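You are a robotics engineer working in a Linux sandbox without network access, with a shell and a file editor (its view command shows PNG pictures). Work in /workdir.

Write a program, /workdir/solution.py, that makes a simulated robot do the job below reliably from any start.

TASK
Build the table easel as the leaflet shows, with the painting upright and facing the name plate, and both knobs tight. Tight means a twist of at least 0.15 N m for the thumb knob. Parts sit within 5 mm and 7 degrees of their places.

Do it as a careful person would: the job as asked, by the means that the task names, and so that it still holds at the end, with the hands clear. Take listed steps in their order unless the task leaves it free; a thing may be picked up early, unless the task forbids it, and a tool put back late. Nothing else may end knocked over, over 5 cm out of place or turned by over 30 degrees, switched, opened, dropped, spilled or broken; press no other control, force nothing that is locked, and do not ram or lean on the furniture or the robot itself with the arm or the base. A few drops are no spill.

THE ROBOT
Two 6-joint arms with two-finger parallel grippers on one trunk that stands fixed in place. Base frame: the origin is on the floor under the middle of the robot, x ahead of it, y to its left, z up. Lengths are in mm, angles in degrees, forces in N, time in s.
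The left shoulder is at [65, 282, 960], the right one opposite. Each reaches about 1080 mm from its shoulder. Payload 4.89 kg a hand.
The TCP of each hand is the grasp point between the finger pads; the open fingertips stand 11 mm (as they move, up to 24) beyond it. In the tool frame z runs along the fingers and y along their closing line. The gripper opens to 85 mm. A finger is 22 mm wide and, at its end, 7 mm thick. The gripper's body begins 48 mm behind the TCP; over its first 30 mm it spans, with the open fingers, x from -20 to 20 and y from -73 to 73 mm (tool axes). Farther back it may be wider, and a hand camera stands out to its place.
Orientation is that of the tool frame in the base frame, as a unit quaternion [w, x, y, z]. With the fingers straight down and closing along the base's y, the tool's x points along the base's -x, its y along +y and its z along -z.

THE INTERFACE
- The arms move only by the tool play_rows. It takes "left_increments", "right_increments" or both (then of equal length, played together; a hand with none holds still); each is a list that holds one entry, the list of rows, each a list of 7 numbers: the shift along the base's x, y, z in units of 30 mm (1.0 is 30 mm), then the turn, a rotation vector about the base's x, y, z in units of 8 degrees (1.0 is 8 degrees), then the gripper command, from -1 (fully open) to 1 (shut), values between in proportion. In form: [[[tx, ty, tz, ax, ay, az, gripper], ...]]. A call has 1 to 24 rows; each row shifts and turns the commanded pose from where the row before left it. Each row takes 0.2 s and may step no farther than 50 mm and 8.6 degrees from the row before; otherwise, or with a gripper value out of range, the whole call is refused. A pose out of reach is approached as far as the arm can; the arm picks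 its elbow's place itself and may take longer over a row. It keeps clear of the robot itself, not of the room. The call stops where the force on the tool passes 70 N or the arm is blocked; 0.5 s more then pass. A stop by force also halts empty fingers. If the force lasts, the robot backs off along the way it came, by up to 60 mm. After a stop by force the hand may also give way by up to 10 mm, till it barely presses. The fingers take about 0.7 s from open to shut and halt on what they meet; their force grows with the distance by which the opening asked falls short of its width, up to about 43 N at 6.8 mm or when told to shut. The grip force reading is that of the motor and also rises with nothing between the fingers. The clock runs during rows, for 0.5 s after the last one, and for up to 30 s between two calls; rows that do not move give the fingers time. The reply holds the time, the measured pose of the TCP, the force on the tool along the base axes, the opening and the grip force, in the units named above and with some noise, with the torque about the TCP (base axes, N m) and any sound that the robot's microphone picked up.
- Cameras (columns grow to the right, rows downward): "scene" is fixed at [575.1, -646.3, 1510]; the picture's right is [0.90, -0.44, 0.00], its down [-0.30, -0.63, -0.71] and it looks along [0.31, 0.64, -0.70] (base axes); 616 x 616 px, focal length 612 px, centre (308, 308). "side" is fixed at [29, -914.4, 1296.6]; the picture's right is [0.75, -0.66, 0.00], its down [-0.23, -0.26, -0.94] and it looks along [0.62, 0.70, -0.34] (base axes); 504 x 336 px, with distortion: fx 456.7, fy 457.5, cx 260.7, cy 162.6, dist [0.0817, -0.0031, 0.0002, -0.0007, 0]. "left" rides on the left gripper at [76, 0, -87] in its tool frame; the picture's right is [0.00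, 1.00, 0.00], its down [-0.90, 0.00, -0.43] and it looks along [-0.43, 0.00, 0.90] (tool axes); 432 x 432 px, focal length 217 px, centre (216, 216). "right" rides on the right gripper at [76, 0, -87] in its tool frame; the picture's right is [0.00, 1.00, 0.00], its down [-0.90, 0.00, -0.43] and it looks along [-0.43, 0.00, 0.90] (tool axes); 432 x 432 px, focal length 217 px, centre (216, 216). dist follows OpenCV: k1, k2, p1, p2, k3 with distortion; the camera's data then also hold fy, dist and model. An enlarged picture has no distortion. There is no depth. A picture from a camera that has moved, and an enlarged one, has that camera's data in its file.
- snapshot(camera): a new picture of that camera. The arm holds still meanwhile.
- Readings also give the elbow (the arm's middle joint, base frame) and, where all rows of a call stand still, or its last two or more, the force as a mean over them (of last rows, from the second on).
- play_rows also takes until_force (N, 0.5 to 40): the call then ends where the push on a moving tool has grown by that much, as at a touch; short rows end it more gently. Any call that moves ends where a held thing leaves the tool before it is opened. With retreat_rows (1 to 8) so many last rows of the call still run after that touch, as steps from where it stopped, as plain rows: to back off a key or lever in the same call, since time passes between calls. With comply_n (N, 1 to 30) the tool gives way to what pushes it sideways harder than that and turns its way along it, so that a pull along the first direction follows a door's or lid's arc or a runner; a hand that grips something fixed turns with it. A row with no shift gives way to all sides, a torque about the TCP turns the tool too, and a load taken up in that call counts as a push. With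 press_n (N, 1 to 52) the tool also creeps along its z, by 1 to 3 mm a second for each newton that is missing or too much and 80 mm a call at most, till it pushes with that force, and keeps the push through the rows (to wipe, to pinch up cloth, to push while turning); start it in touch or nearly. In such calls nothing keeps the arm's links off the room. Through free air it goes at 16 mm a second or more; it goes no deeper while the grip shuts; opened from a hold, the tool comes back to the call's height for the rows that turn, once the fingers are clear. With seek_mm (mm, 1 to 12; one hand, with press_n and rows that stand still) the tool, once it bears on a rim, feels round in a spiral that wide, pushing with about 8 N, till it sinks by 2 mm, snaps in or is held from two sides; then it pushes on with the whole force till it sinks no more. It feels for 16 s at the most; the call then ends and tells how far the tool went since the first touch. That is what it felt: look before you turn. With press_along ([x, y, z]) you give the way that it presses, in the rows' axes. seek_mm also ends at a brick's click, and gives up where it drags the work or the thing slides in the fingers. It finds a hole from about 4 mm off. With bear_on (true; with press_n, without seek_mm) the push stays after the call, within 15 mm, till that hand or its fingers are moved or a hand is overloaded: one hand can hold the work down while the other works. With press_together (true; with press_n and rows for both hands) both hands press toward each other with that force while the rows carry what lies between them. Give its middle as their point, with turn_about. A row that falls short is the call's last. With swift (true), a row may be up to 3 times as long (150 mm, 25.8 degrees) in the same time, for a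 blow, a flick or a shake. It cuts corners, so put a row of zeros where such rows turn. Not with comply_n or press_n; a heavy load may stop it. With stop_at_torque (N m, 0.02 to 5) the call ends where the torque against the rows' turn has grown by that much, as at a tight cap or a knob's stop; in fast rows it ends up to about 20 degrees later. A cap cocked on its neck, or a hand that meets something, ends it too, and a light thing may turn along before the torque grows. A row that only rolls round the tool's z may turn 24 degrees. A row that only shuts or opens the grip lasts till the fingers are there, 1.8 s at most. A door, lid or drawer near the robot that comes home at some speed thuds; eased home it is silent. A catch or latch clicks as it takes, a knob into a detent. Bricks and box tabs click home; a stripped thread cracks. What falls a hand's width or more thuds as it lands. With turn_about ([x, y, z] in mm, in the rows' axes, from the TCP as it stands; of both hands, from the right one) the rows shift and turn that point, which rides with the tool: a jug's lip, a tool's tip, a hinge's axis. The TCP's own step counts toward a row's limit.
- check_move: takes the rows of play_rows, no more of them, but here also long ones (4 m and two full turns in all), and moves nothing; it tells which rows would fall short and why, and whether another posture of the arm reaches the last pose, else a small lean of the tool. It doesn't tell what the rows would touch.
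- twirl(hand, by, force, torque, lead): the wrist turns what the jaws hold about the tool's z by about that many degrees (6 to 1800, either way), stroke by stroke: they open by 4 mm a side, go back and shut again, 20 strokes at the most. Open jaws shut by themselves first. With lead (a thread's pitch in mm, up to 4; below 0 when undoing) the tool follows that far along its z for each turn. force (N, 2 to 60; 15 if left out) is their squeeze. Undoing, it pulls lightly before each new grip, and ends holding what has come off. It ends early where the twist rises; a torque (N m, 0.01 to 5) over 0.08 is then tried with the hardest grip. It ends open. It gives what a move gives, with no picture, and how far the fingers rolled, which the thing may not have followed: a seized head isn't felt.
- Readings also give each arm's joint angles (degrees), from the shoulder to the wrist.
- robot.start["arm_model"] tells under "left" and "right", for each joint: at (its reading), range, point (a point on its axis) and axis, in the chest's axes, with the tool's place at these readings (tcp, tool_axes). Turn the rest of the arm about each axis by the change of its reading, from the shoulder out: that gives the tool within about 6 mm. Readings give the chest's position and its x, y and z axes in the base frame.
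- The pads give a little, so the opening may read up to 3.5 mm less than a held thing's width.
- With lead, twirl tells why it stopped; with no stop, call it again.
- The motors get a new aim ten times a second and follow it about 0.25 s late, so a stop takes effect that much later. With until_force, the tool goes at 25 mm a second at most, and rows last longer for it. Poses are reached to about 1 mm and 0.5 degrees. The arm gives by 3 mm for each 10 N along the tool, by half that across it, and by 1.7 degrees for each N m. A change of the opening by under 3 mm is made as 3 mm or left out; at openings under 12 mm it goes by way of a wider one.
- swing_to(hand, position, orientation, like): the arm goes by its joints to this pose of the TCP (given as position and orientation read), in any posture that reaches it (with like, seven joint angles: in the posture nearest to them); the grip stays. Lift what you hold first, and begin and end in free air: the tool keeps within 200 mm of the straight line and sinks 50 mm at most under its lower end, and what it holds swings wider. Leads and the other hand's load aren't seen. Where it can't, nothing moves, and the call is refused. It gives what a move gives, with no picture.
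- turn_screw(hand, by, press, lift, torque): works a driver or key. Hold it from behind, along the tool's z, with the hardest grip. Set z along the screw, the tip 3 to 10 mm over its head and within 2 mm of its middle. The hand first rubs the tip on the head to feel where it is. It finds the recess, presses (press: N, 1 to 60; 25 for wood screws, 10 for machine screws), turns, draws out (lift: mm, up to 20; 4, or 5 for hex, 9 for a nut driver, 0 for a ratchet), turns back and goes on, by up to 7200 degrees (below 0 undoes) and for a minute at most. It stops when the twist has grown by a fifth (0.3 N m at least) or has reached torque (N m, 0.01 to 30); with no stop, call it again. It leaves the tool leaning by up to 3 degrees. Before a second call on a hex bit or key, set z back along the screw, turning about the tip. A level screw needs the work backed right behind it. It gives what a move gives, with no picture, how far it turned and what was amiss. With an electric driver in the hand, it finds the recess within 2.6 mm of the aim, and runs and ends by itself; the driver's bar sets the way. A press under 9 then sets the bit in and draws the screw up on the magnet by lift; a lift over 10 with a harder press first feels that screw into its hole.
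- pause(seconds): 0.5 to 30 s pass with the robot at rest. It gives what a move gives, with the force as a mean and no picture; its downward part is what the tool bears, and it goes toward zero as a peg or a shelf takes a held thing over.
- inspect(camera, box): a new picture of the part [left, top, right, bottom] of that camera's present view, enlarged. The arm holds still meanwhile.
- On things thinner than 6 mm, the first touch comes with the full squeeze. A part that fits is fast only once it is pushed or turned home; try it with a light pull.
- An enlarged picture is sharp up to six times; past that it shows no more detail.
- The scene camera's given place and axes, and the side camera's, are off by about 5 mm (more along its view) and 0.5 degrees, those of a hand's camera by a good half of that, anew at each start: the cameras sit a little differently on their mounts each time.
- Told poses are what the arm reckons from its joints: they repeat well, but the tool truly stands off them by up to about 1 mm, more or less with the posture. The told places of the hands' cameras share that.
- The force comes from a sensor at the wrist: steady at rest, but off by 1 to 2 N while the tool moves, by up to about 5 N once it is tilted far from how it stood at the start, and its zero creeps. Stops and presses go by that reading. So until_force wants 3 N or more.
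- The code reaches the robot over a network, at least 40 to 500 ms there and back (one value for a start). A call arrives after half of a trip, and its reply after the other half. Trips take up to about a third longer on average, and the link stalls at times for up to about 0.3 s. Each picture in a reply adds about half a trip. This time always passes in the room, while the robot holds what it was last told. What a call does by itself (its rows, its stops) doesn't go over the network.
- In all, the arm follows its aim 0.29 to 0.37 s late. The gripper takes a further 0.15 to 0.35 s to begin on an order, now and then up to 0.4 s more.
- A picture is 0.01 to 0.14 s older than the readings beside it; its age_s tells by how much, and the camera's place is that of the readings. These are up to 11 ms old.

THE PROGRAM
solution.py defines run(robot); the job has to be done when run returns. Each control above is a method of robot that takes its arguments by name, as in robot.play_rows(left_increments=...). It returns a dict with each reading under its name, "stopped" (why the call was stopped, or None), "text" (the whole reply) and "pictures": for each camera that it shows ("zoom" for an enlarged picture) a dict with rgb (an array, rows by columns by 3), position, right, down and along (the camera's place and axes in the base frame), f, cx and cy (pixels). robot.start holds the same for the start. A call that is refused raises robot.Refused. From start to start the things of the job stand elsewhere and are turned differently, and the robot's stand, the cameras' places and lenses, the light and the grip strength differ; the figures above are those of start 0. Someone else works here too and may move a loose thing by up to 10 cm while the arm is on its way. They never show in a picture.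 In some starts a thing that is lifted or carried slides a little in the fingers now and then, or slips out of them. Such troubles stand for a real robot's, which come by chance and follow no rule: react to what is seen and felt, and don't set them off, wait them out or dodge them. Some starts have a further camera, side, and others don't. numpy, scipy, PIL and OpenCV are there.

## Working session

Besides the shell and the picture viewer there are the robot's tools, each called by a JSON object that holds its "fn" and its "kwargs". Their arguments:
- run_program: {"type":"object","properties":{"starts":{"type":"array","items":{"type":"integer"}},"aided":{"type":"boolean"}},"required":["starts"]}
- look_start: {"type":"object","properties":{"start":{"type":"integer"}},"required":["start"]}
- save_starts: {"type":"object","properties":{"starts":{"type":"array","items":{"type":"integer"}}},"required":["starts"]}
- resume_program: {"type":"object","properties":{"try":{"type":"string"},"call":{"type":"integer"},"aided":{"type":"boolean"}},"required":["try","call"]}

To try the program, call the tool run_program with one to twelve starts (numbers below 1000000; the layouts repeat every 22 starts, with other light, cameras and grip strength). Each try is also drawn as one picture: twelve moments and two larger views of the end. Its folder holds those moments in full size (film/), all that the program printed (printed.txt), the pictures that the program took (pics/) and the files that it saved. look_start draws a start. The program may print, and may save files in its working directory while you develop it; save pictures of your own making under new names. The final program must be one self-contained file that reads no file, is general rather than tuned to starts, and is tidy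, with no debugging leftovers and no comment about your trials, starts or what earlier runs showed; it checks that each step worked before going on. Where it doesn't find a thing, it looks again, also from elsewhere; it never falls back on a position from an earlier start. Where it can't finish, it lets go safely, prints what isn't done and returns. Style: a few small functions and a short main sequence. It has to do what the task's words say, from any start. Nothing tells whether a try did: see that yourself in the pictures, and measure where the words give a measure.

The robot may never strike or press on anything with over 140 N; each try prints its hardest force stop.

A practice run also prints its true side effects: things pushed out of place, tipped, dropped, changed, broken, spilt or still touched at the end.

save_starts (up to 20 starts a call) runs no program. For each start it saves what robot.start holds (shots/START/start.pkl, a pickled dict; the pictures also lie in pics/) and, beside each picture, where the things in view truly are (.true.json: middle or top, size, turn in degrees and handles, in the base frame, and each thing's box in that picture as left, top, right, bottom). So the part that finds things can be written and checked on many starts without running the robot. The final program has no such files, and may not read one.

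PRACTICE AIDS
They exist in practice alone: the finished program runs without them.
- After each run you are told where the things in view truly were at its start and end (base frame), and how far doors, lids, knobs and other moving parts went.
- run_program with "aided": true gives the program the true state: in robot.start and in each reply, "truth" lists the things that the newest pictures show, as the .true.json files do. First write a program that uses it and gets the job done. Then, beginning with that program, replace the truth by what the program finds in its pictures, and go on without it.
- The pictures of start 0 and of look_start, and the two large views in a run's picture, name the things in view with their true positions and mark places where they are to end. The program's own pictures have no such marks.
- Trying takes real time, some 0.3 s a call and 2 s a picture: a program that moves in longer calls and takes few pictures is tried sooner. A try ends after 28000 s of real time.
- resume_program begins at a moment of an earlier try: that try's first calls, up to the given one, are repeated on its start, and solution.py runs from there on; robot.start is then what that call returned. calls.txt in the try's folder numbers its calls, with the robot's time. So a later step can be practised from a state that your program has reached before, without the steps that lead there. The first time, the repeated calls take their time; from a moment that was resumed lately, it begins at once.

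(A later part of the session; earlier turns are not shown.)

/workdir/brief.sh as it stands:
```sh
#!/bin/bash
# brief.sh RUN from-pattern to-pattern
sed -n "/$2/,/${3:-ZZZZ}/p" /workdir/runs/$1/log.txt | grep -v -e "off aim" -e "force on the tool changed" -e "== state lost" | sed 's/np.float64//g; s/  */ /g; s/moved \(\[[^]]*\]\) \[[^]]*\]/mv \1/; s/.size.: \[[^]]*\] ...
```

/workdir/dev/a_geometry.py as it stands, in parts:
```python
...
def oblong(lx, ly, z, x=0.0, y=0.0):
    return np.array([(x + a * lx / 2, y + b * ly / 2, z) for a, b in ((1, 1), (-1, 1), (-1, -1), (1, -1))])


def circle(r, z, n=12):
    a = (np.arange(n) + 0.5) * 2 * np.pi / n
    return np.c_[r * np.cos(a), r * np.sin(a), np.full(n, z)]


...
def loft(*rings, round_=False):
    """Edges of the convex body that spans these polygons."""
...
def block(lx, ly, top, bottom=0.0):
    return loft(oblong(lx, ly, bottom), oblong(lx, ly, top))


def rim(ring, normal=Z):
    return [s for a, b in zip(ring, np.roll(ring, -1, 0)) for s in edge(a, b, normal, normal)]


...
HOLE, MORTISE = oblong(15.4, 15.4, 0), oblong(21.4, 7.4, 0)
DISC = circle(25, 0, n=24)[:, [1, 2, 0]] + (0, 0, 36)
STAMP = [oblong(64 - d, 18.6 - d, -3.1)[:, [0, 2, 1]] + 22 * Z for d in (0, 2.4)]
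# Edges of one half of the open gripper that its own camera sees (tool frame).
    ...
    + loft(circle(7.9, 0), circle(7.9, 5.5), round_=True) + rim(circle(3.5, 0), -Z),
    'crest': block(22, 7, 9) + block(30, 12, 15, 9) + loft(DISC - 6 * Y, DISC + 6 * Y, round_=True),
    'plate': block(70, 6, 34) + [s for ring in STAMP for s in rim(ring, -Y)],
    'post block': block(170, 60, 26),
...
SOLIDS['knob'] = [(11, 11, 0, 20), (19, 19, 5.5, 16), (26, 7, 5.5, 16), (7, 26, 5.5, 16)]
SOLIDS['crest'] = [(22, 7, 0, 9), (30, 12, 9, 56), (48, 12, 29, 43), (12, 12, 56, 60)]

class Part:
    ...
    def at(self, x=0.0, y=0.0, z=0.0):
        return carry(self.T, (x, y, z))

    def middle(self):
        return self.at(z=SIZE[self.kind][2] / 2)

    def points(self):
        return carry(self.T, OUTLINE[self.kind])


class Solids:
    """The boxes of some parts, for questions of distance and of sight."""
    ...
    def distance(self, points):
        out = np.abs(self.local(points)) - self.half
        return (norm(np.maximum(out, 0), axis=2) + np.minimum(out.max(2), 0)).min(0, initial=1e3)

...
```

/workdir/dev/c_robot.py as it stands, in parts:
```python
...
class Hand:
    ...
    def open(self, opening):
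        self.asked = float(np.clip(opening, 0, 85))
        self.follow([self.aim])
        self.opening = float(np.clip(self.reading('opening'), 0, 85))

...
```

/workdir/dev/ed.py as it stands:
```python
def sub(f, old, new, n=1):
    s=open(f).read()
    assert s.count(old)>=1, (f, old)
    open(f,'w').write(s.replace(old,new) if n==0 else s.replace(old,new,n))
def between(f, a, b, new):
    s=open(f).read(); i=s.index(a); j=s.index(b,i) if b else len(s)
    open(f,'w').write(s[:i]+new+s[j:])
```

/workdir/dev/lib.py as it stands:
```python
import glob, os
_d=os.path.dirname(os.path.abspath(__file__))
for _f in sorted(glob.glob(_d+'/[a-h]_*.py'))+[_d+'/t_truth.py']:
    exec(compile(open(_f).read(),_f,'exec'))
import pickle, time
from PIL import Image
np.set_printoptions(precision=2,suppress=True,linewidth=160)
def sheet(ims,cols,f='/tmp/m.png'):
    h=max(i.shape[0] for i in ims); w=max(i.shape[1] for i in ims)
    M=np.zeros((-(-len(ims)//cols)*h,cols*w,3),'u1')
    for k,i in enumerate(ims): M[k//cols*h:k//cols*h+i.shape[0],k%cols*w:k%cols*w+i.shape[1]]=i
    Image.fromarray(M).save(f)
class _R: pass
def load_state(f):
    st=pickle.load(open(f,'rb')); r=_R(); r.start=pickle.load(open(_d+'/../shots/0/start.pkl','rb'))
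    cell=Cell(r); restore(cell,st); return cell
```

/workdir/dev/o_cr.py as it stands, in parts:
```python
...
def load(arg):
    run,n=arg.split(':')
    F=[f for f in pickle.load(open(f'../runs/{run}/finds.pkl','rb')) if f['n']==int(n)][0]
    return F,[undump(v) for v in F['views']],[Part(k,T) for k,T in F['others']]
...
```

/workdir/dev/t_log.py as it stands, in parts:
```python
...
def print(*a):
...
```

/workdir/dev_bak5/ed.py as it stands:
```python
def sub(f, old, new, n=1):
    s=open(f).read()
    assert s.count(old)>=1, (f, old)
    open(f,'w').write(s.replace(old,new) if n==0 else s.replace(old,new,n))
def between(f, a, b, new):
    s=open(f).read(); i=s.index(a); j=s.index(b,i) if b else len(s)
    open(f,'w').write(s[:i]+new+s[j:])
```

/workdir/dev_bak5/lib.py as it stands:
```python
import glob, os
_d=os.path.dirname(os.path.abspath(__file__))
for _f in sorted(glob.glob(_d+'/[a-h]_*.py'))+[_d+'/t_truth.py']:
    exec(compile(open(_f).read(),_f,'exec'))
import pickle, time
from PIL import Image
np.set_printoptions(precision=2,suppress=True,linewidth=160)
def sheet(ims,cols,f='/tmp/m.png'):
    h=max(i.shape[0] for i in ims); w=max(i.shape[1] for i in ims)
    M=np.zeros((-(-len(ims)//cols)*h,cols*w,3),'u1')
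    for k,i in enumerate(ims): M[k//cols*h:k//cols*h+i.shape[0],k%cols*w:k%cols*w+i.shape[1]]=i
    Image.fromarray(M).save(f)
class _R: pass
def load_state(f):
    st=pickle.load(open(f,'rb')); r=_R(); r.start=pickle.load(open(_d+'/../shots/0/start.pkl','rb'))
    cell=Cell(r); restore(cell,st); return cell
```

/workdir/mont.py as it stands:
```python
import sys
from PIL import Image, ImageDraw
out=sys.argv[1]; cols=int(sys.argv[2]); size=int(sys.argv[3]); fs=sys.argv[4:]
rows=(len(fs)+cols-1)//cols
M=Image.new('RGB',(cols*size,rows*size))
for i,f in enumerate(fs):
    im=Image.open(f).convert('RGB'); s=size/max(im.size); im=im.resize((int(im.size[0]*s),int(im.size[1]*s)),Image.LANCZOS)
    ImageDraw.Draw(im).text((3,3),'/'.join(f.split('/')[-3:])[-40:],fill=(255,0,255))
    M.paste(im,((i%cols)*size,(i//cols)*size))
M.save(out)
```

View /tmp/m.png

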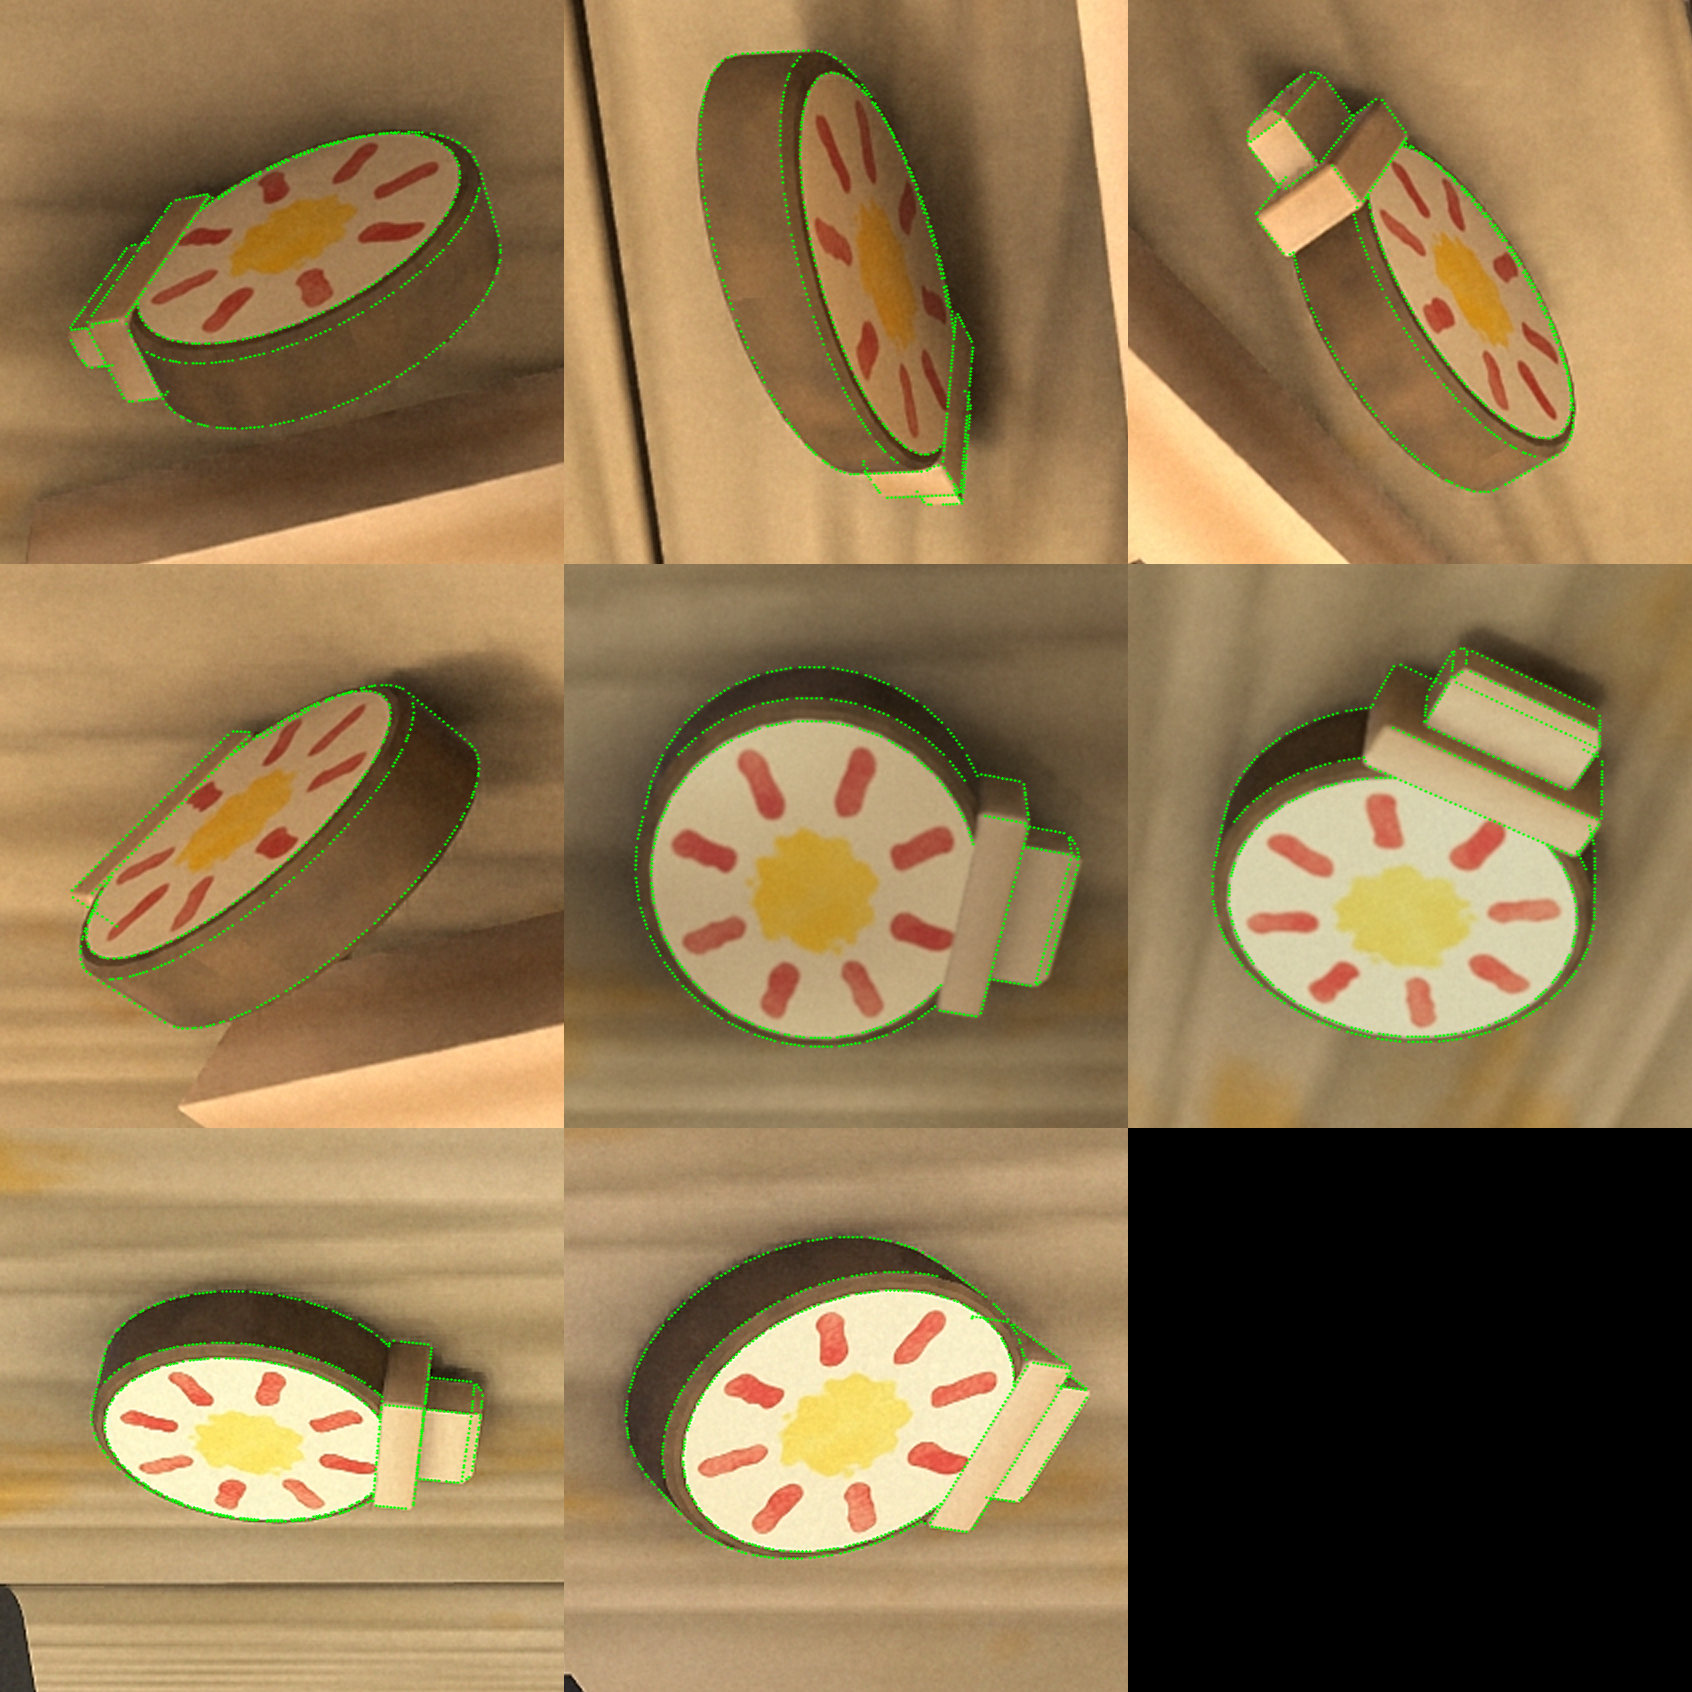

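```bash
cd /workdir/dev; cp -r ../dev ../dev_bak6; python - <<'E'
from ed import *
sub('a_geometry.py',"DISC = circle(25, 0, n=24)[:, [1, 2, 0]] + (0, 0, 36)\n",
"DISC, LABEL = (circle(r, 0, n=36)[:, [1, 2, 0]] + 36 * Z for r in (25.2, 22.9))\nSUN = loft(DISC - 5 * Y, DISC + 5 * Y, round_=True) + rim(LABEL - 6.2 * Y, -Y) + rim(LABEL + 6.2 * Y, Y)\n")
sub('a_geometry.py',"    'crest': block(22, 7, 9) + block(30, 12, 15, 9) + loft(DISC - 6 * Y, DISC + 6 * Y, round_=True),\n",
"    'crest': loft(oblong(18, 4, 0), oblong(20.3, 6.3, 1.5), oblong(20.3, 6.3, 9)) + block(29.4, 12.6, 15.7, 9)\n    + [s for s in SUN if s[2] > 15.7],\n")
sub('a_geometry.py',"[(22, 7, 0, 9), (30, 12, 9, 56), (48, 12, 29, 43), (12, 12, 56, 60)]","[(18, 4, 0, 9), (29, 12, 9, 15), (30, 11, 15, 56), (48, 11, 29, 43), (12, 11, 56, 60)]")
E
cat > o_list.py <<'E'
from lib import *
import glob
for f in sorted(glob.glob('../runs/*/finds.pkl')):
    for F in pickle.load(open(f,'rb')):
        t=F['t']; 
        if F['found'] is not None and t:
            p=Part(F['kind'],F['found']); e=norm(p.middle()-t['centre'])
            if e>10:
                lf=[Part(k,T) for k,T in F['others'] if k=='leaflet']
                print(f.split('/')[2],F['n'],F['kind'],p.middle().round(),'leaflet dist',lf and Solids(lf).distance(p.points()).min().round(), lf and lf[0].at().round(), 'other', Solids([Part(k,T) for k,T in F['others'] if k!='leaflet']).distance(p.points()).min().round())
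E
python o_list.py; cd ..; python - <<'E'
from PIL import Image
fs=['runs/026_start124/f050_find.jpg','runs/026_start122/f079_find.jpg','runs/026_start117/f044_find.jpg','runs/026_start123/f042_find.jpg']
ims=[Image.open(f) for f in fs]
M=Image.new('RGB',(ims[0].size[0],sum(i.size[1] for i in ims)));y=0
for i in ims: M.paste(i,(0,y)); y+=i.size[1]
M.save('/tmp/m.png')
E
```

```text
021_start108 48 collar [ 819. -225.  775.] leaflet dist 121.0 [1095. -350.  740.] other -3.0
021_start108 49 collar [ 859. -309.  790.] leaflet dist 106.0 [1095. -350.  740.] other -2.0
021_start108 56 collar [ 855. -303.  790.] leaflet dist 109.0 [1095. -350.  740.] other -3.0
021_start109 14 post [651.  33. 747.] leaflet dist 258.0 [1044. -308.  740.] other 3.0
021_start109 15 post [634.  27. 747.] leaflet dist 266.0 [1044. -308.  740.] other 3.0
021_start109 20 post [631.  26. 747.] leaflet dist 276.0 [1043. -310.  740.] other 3.0
021_start109 21 post [634.  27. 747.] leaflet dist 274.0 [1043. -310.  740.] other 3.0
021_start113 8 post [900. 292. 839.] leaflet dist 267.0 [1181. -128.  740.] other -12.0
021_start113 10 post [898. 294. 841.] leaflet dist 269.0 [1181. -128.  740.] other -13.0
026_start114 121 crest [669.  51. 784.] leaflet dist 345.0 [1138. -195.  740.] other -15.0
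026_start116 113 crest [ 766. -223.  771.] leaflet dist 233.0 [1153. -338.  740.] other 65.0
026_start117 42 painting [971. -52. 779.] leaflet dist 55.0 [1154. -100.  740.] other 6.0
026_start117 44 painting [ 964. -216.  792.] leaflet dist 51.0 [1154. -100.  740.] other -9.0
026_start117 46 painting [ 957. -295.  796.] leaflet dist 93.0 [1154. -100.  740.] other -7.0
026_start117 47 painting [1040. -227.  790.] leaflet dist -5.0 [1154. -100.  740.] other 31.0
026_start117 51 painting [ 965. -348.  798.] leaflet dist 52.0 [1154. -100.  740.] other 36.0
026_start117 52 painting [ 982. -263.  789.] leaflet dist 52.0 [1154. -100.  740.] other 0.0
026_start119 54 painting [ 772. -267.  804.] leaflet dist 233.0 [1135. -275.  740.] other 2.0
026_start119 56 painting [762. 157. 743.] leaflet dist 262.0 [1135. -275.  740.] other 3.0
026_start119 58 painting [ 956. -310.  785.] leaflet dist 59.0 [1135. -275.  740.] other 62.0
026_start120 93 crest [839. -95. 777.] leaflet dist 144.0 [1093. -155.  740.] other 2.0
026_start120 98 crest [ 700. -162.  775.] leaflet dist 279.0 [1093. -155.  740.] other 44.0
026_start122 72 rail [ 956. -237.  803.] leaflet dist 66.0 [1143.  -65.  740.] other 86.0
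026_start122 75 rail [986.   9. 753.] leaflet dist 52.0 [1143.  -65.  740.] other 121.0
026_start122 79 rail [971. 271. 764.] leaflet dist 75.0 [1143.  -65.  740.] other 20.0
026_start122 80 rail [851. 392. 754.] leaflet dist 237.0 [1143.  -65.  740.] other 10.0
026_start122 84 rail [975. 352. 753.] leaflet dist 113.0 [1144.  -70.  740.] other 14.0
026_start122 86 rail [970. 223. 774.] leaflet dist 59.0 [1144.  -70.  740.] other 28.0
026_start122 87 rail [972. 220. 779.] leaflet dist 60.0 [1144.  -70.  740.] other 33.0
026_start122 91 rail [963. 221. 775.] leaflet dist 71.0 [1144.  -70.  740.] other 24.0
026_start122 93 rail [968. -12. 782.] leaflet dist 67.0 [1144.  -70.  740.] other 102.0
026_start122 94 rail [ 996. -127.  760.] leaflet dist 39.0 [1144.  -70.  740.] other 121.0
026_start122 98 rail [1000. -123.  760.] leaflet dist 37.0 [1144.  -70.  740.] other 126.0
026_start122 99 rail [ 998. -123.  759.] leaflet dist 38.0 [1144.  -70.  740.] other 123.0
026_start122 103 rail [ 987. -153.  755.] leaflet dist 50.0 [1144.  -70.  740.] other 112.0
026_start122 104 rail [ 986. -158.  756.] leaflet dist 50.0 [1144.  -70.  740.] other 110.0
026_start123 42 painting [746.  -7. 773.] leaflet dist 231.0 [1141. -195.  740.] other -14.0
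026_start123 44 painting [ 974. -369.  787.] leaflet dist 49.0 [1141. -195.  740.] other 86.0
026_start123 45 painting [1101. -499.  794.] leaflet dist 43.0 [1141. -195.  740.] other 211.0
026_start123 53 painting [979. -57. 790.] leaflet dist 32.0 [1141. -197.  740.] other 64.0
026_start124 50 ledge [979.  62. 764.] leaflet dist 55.0 [1141. -195.  740.] other 50.0
026_start124 54 ledge [ 969. -164.  783.] leaflet dist 53.0 [1141. -195.  740.] other 72.0
026_start124 56 ledge [977.  36. 764.] leaflet dist 56.0 [1141. -195.  740.] other 54.0
026_start124 57 ledge [978.  31. 765.] leaflet dist 53.0 [1141. -195.  740.] other 56.0
026_start124 61 ledge [982.  33. 760.] leaflet dist 51.0 [1141. -195.  740.] other 56.0
026_start124 62 ledge [978.  36. 760.] leaflet dist 53.0 [1141. -195.  740.] other 50.0
026_start124 67 ledge [979.  35. 766.] leaflet dist 53.0 [1141. -195.  740.] other 56.0
026_start124 68 ledge [977.  38. 767.] leaflet dist 55.0 [1141. -195.  740.] other 53.0
026_start124 73 ledge [1022.  -70.  759.] leaflet dist 9.0 [1141. -195.  740.] other 145.0
026_start124 75 ledge [1104.  343.  763.] leaflet dist 212.0 [1141. -195.  740.] other 149.0
026_start124 79 ledge [989.  35. 767.] leaflet dist 45.0 [1141. -195.  740.] other 64.0
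026_start124 80 ledge [1028.  -78.  763.] leaflet dist 1.0 [1141. -195.  740.] other 144.0
026_start124 82 ledge [1023.  -82.  763.] leaflet dist 6.0 [1141. -193.  740.] other 142.0
026_start124 84 ledge [ 972. -364.  767.] leaflet dist 41.0 [1141. -193.  740.] other 1.0
026_start124 85 ledge [1033. -281.  770.] leaflet dist -15.0 [1141. -193.  740.] other 41.0
026_start124 87 ledge [ 980. -404.  761.] leaflet dist 35.0 [1141. -185.  740.] other 6.0
026_start124 88 ledge [ 981. -404.  763.] leaflet dist 35.0 [1141. -185.  740.] other 6.0
```

View /tmp/m.png

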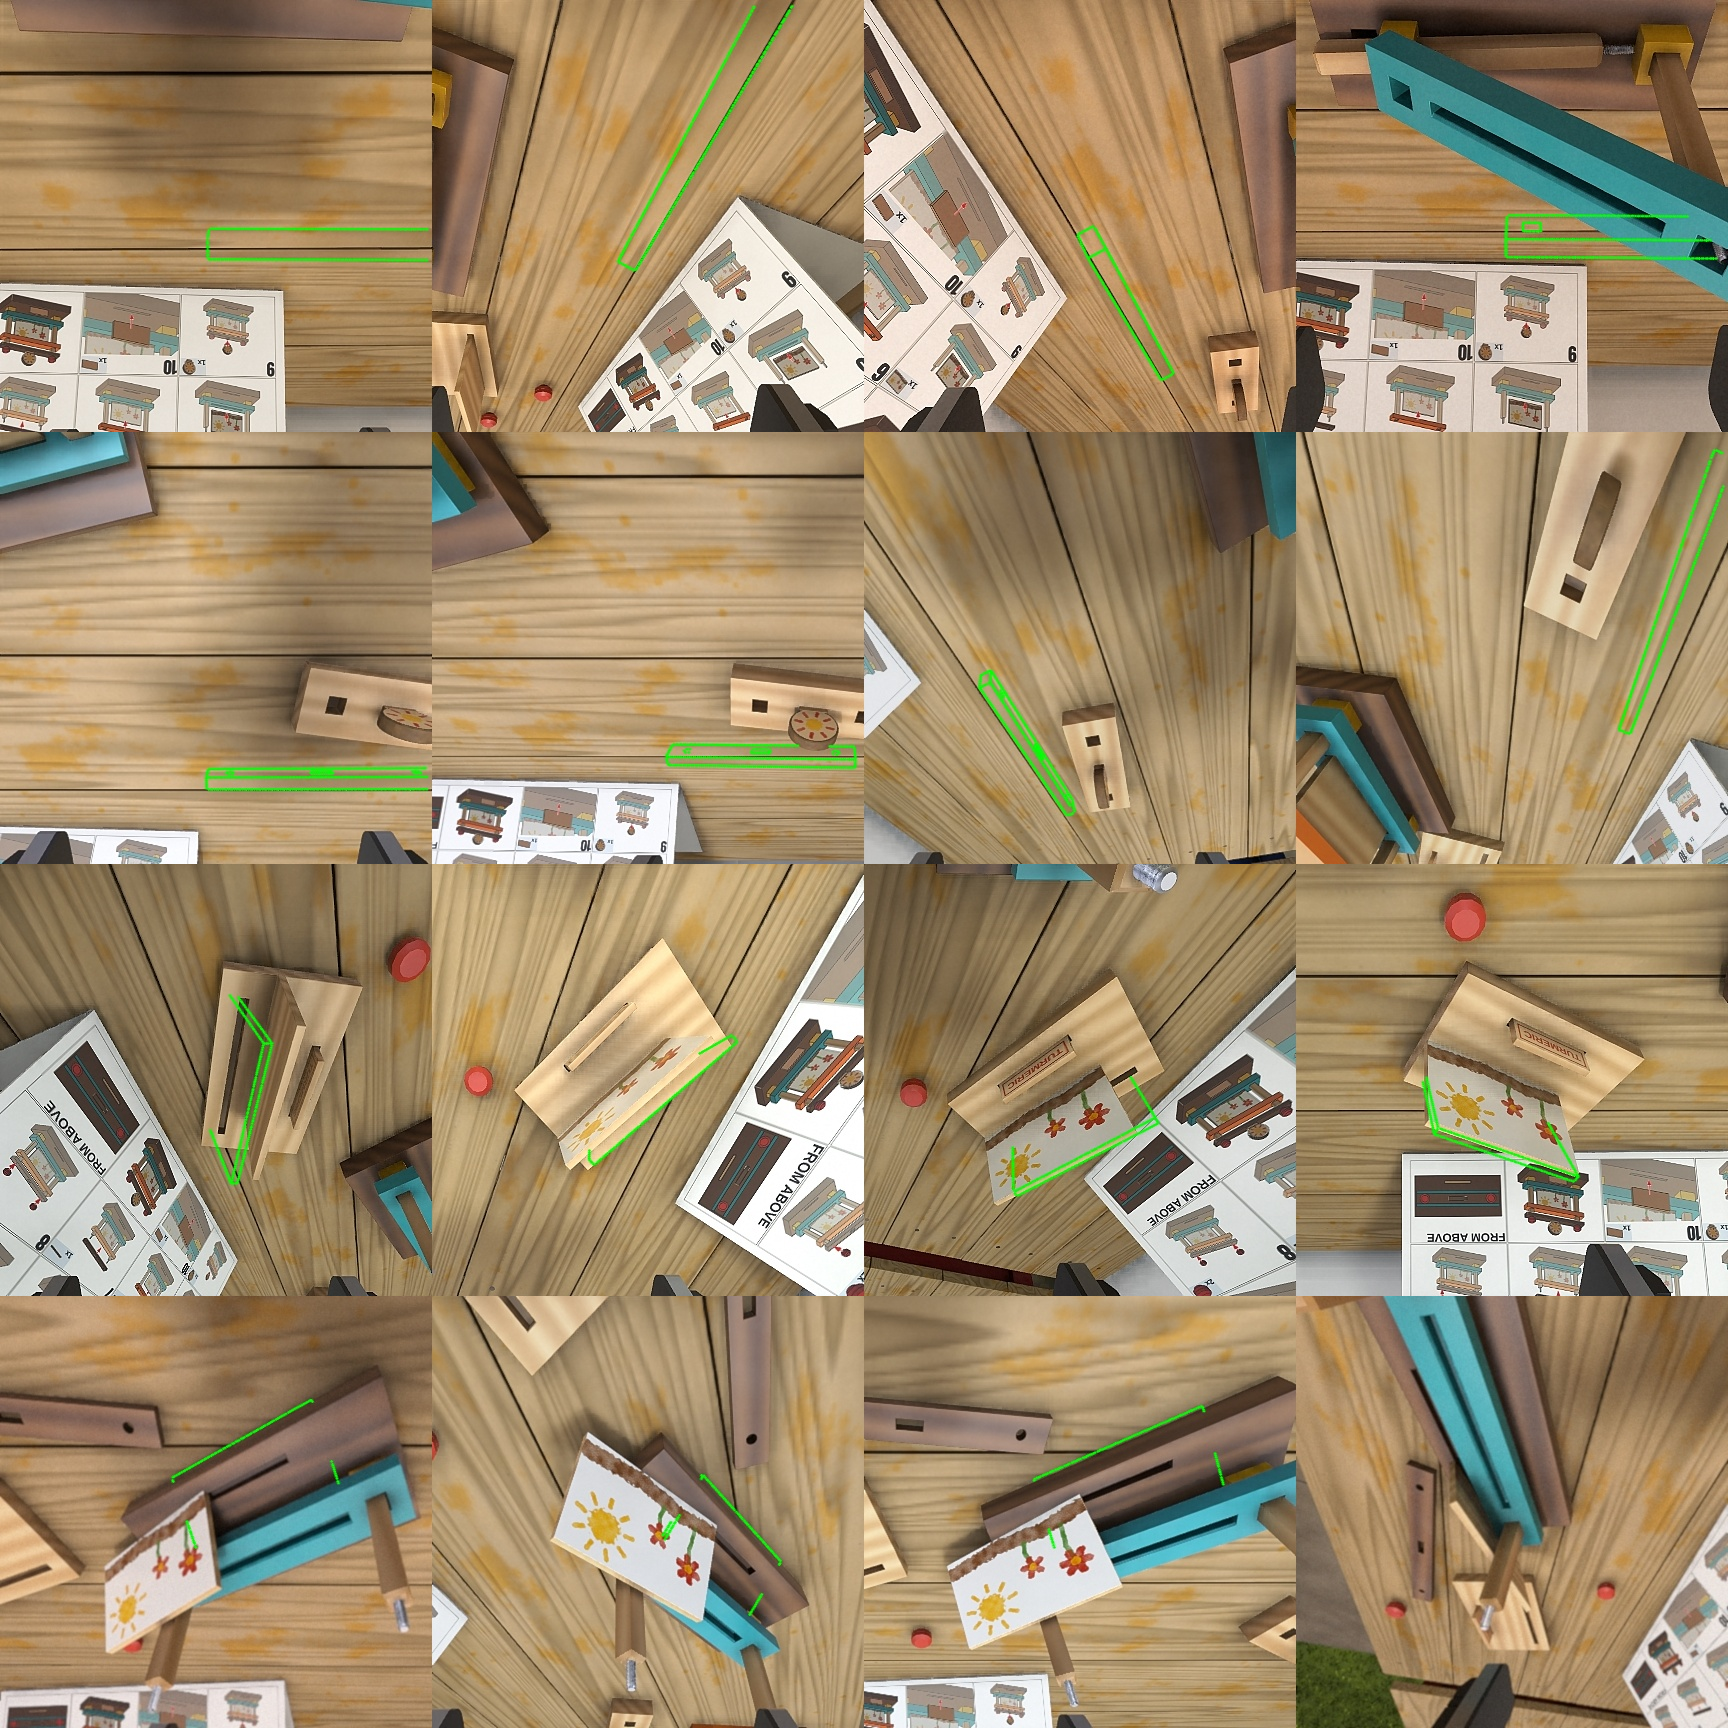

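```bash
cd /workdir; python mont.py /tmp/m2.png 4 432 runs/026_start118/f063*.jpg runs/026_start118/f064*.jpg runs/026_start118/f054_lost.jpg runs/026_start119/f047_lost.jpg; python - <<'E'
from PIL import Image
fs=['/tmp/m2.png','runs/026_start118/f056_find.jpg','runs/026_start119/f061_find.jpg']
ims=[Image.open(f) for f in fs]
M=Image.new('RGB',(ims[0].size[0],sum(i.size[1] for i in ims)));y=0
for i in ims: M.paste(i,(0,y)); y+=i.size[1]
M.save('/tmp/m.png')
E
./brief.sh 026_start125 "fit#69" "== state painting"
```

```text
 fit#69 [340] t=743 slide painting q=0.91 mv [-0.58 -2.51 1.12] err [-0.15 -0.11 0.91] yaw 59.0/59.0 z[740.0, 746.0]
 fit#70 [342] t=747 slide painting q=0.91 mv [-0.37 -1.13 1.19] err [0.32 0.18 0.94] yaw 83.3/83.0 z[740.0, 746.0]
 fit#71 [344] t=750 slide painting q=0.99 mv [ 0.51 -0.65 1. ] err [-0.3 0.17 0.82] yaw 89.2/89.0 z[740.0, 746.0]
 fit#72 [346] t=753 slide painting q=0.99 mv [-0.18 1.43 0.86] err [-0.69 0.05 0.78] yaw 89.3/89.0 z[740.0, 746.0]
 [347] stop: stopped in row 3 (right hand): the held thing left the tool; the comma F [-0.1, 0.0, -0.3] M [-0.01, -0.01, -0.04] op 80.0
Trying again: the right hand stopped in row 3 (right hand): the held thing left the tool; the commanded pose is now the measured one.
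 TILTED {'name': 'panel painting', 'centre': [592.0, -154.0, 743.0], 'yaw': 89.0, 'tilt': 90, 'foot_top_z': [740.0, 746.0]}
 stock [((381.5), 'painting'), ((1.8), 'collar 1'), ((1.6), 'rail'), ((1.6), 'knob 2')] 16 table [ 577.5 -700. 1016.76 560. ]
 find#74 [376] painting at [ 648. -155.] -> tilt 90 q 0.61 err [-1. -0.2 0. ] true ([592.0, -154.0, 743.0], 90, 740.0) cpu 18
 find#75 [386] painting at [ 591. -154.] -> tilt 90 q 0.83 err [-0.6 -0.4 0. ] true ([592.0, -154.0, 743.0], 90, 740.0) cpu 24
 pick painting left lean 90 w 6 cost 24.5 at [ 636.42 -154.72 743. ] 90
 fit#76 [388] t=886 locate painting q=0.84 mv [-0.68 0.98 0.1 ] err [-1.26 0.13 -0.03] yaw 90.2/89.0 z[740.0, 746.0]
 fit#77 [390] t=888 take painting q=0.85 mv [ 0.97 0.32 -0.04] err [-0.29 0.46 -0.13] yaw 90.1/89.0 z[740.0, 746.0]
 fit#78 [398] t=901 sight_bearer ledge q=0.93 mv [-0.85 0.1 0.59] err [-0.74 0.2 0.59] yaw -9.8/170.0 z[790.0, 808.0]
 fit#79 [399] t=901 check_hold painting q=0.93 mv [-0.17 0.21 -3.01] err [ 0.04 -0.1 1.22] yaw -10.2/-10.0 z[830.0, 922.0]
  pecks 1.5
 fit#80 [404] t=909 check_hold painting q=0.99 mv [-0.09 0.12 0.07] err [-0.74 0.2 1.55] yaw -9.7/-10.0 z[796.0, 886.0]
 shortfall 2.4
 fit#81 [408] t=914 locate painting q=0.99 mv [1.37 0.06 0.09] err [0.63 0.24 0.09] yaw -9.7/-10.0 z[796.0, 886.0]
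 find#82 [418] painting at [724. -33.] -> tilt 0 q 0.85 err [ 0.3 -0. 0.9] true ([723.0, -33.0, 841.0], 0, 796.0) cpu 25
== state painting call 418 t 936.2
```

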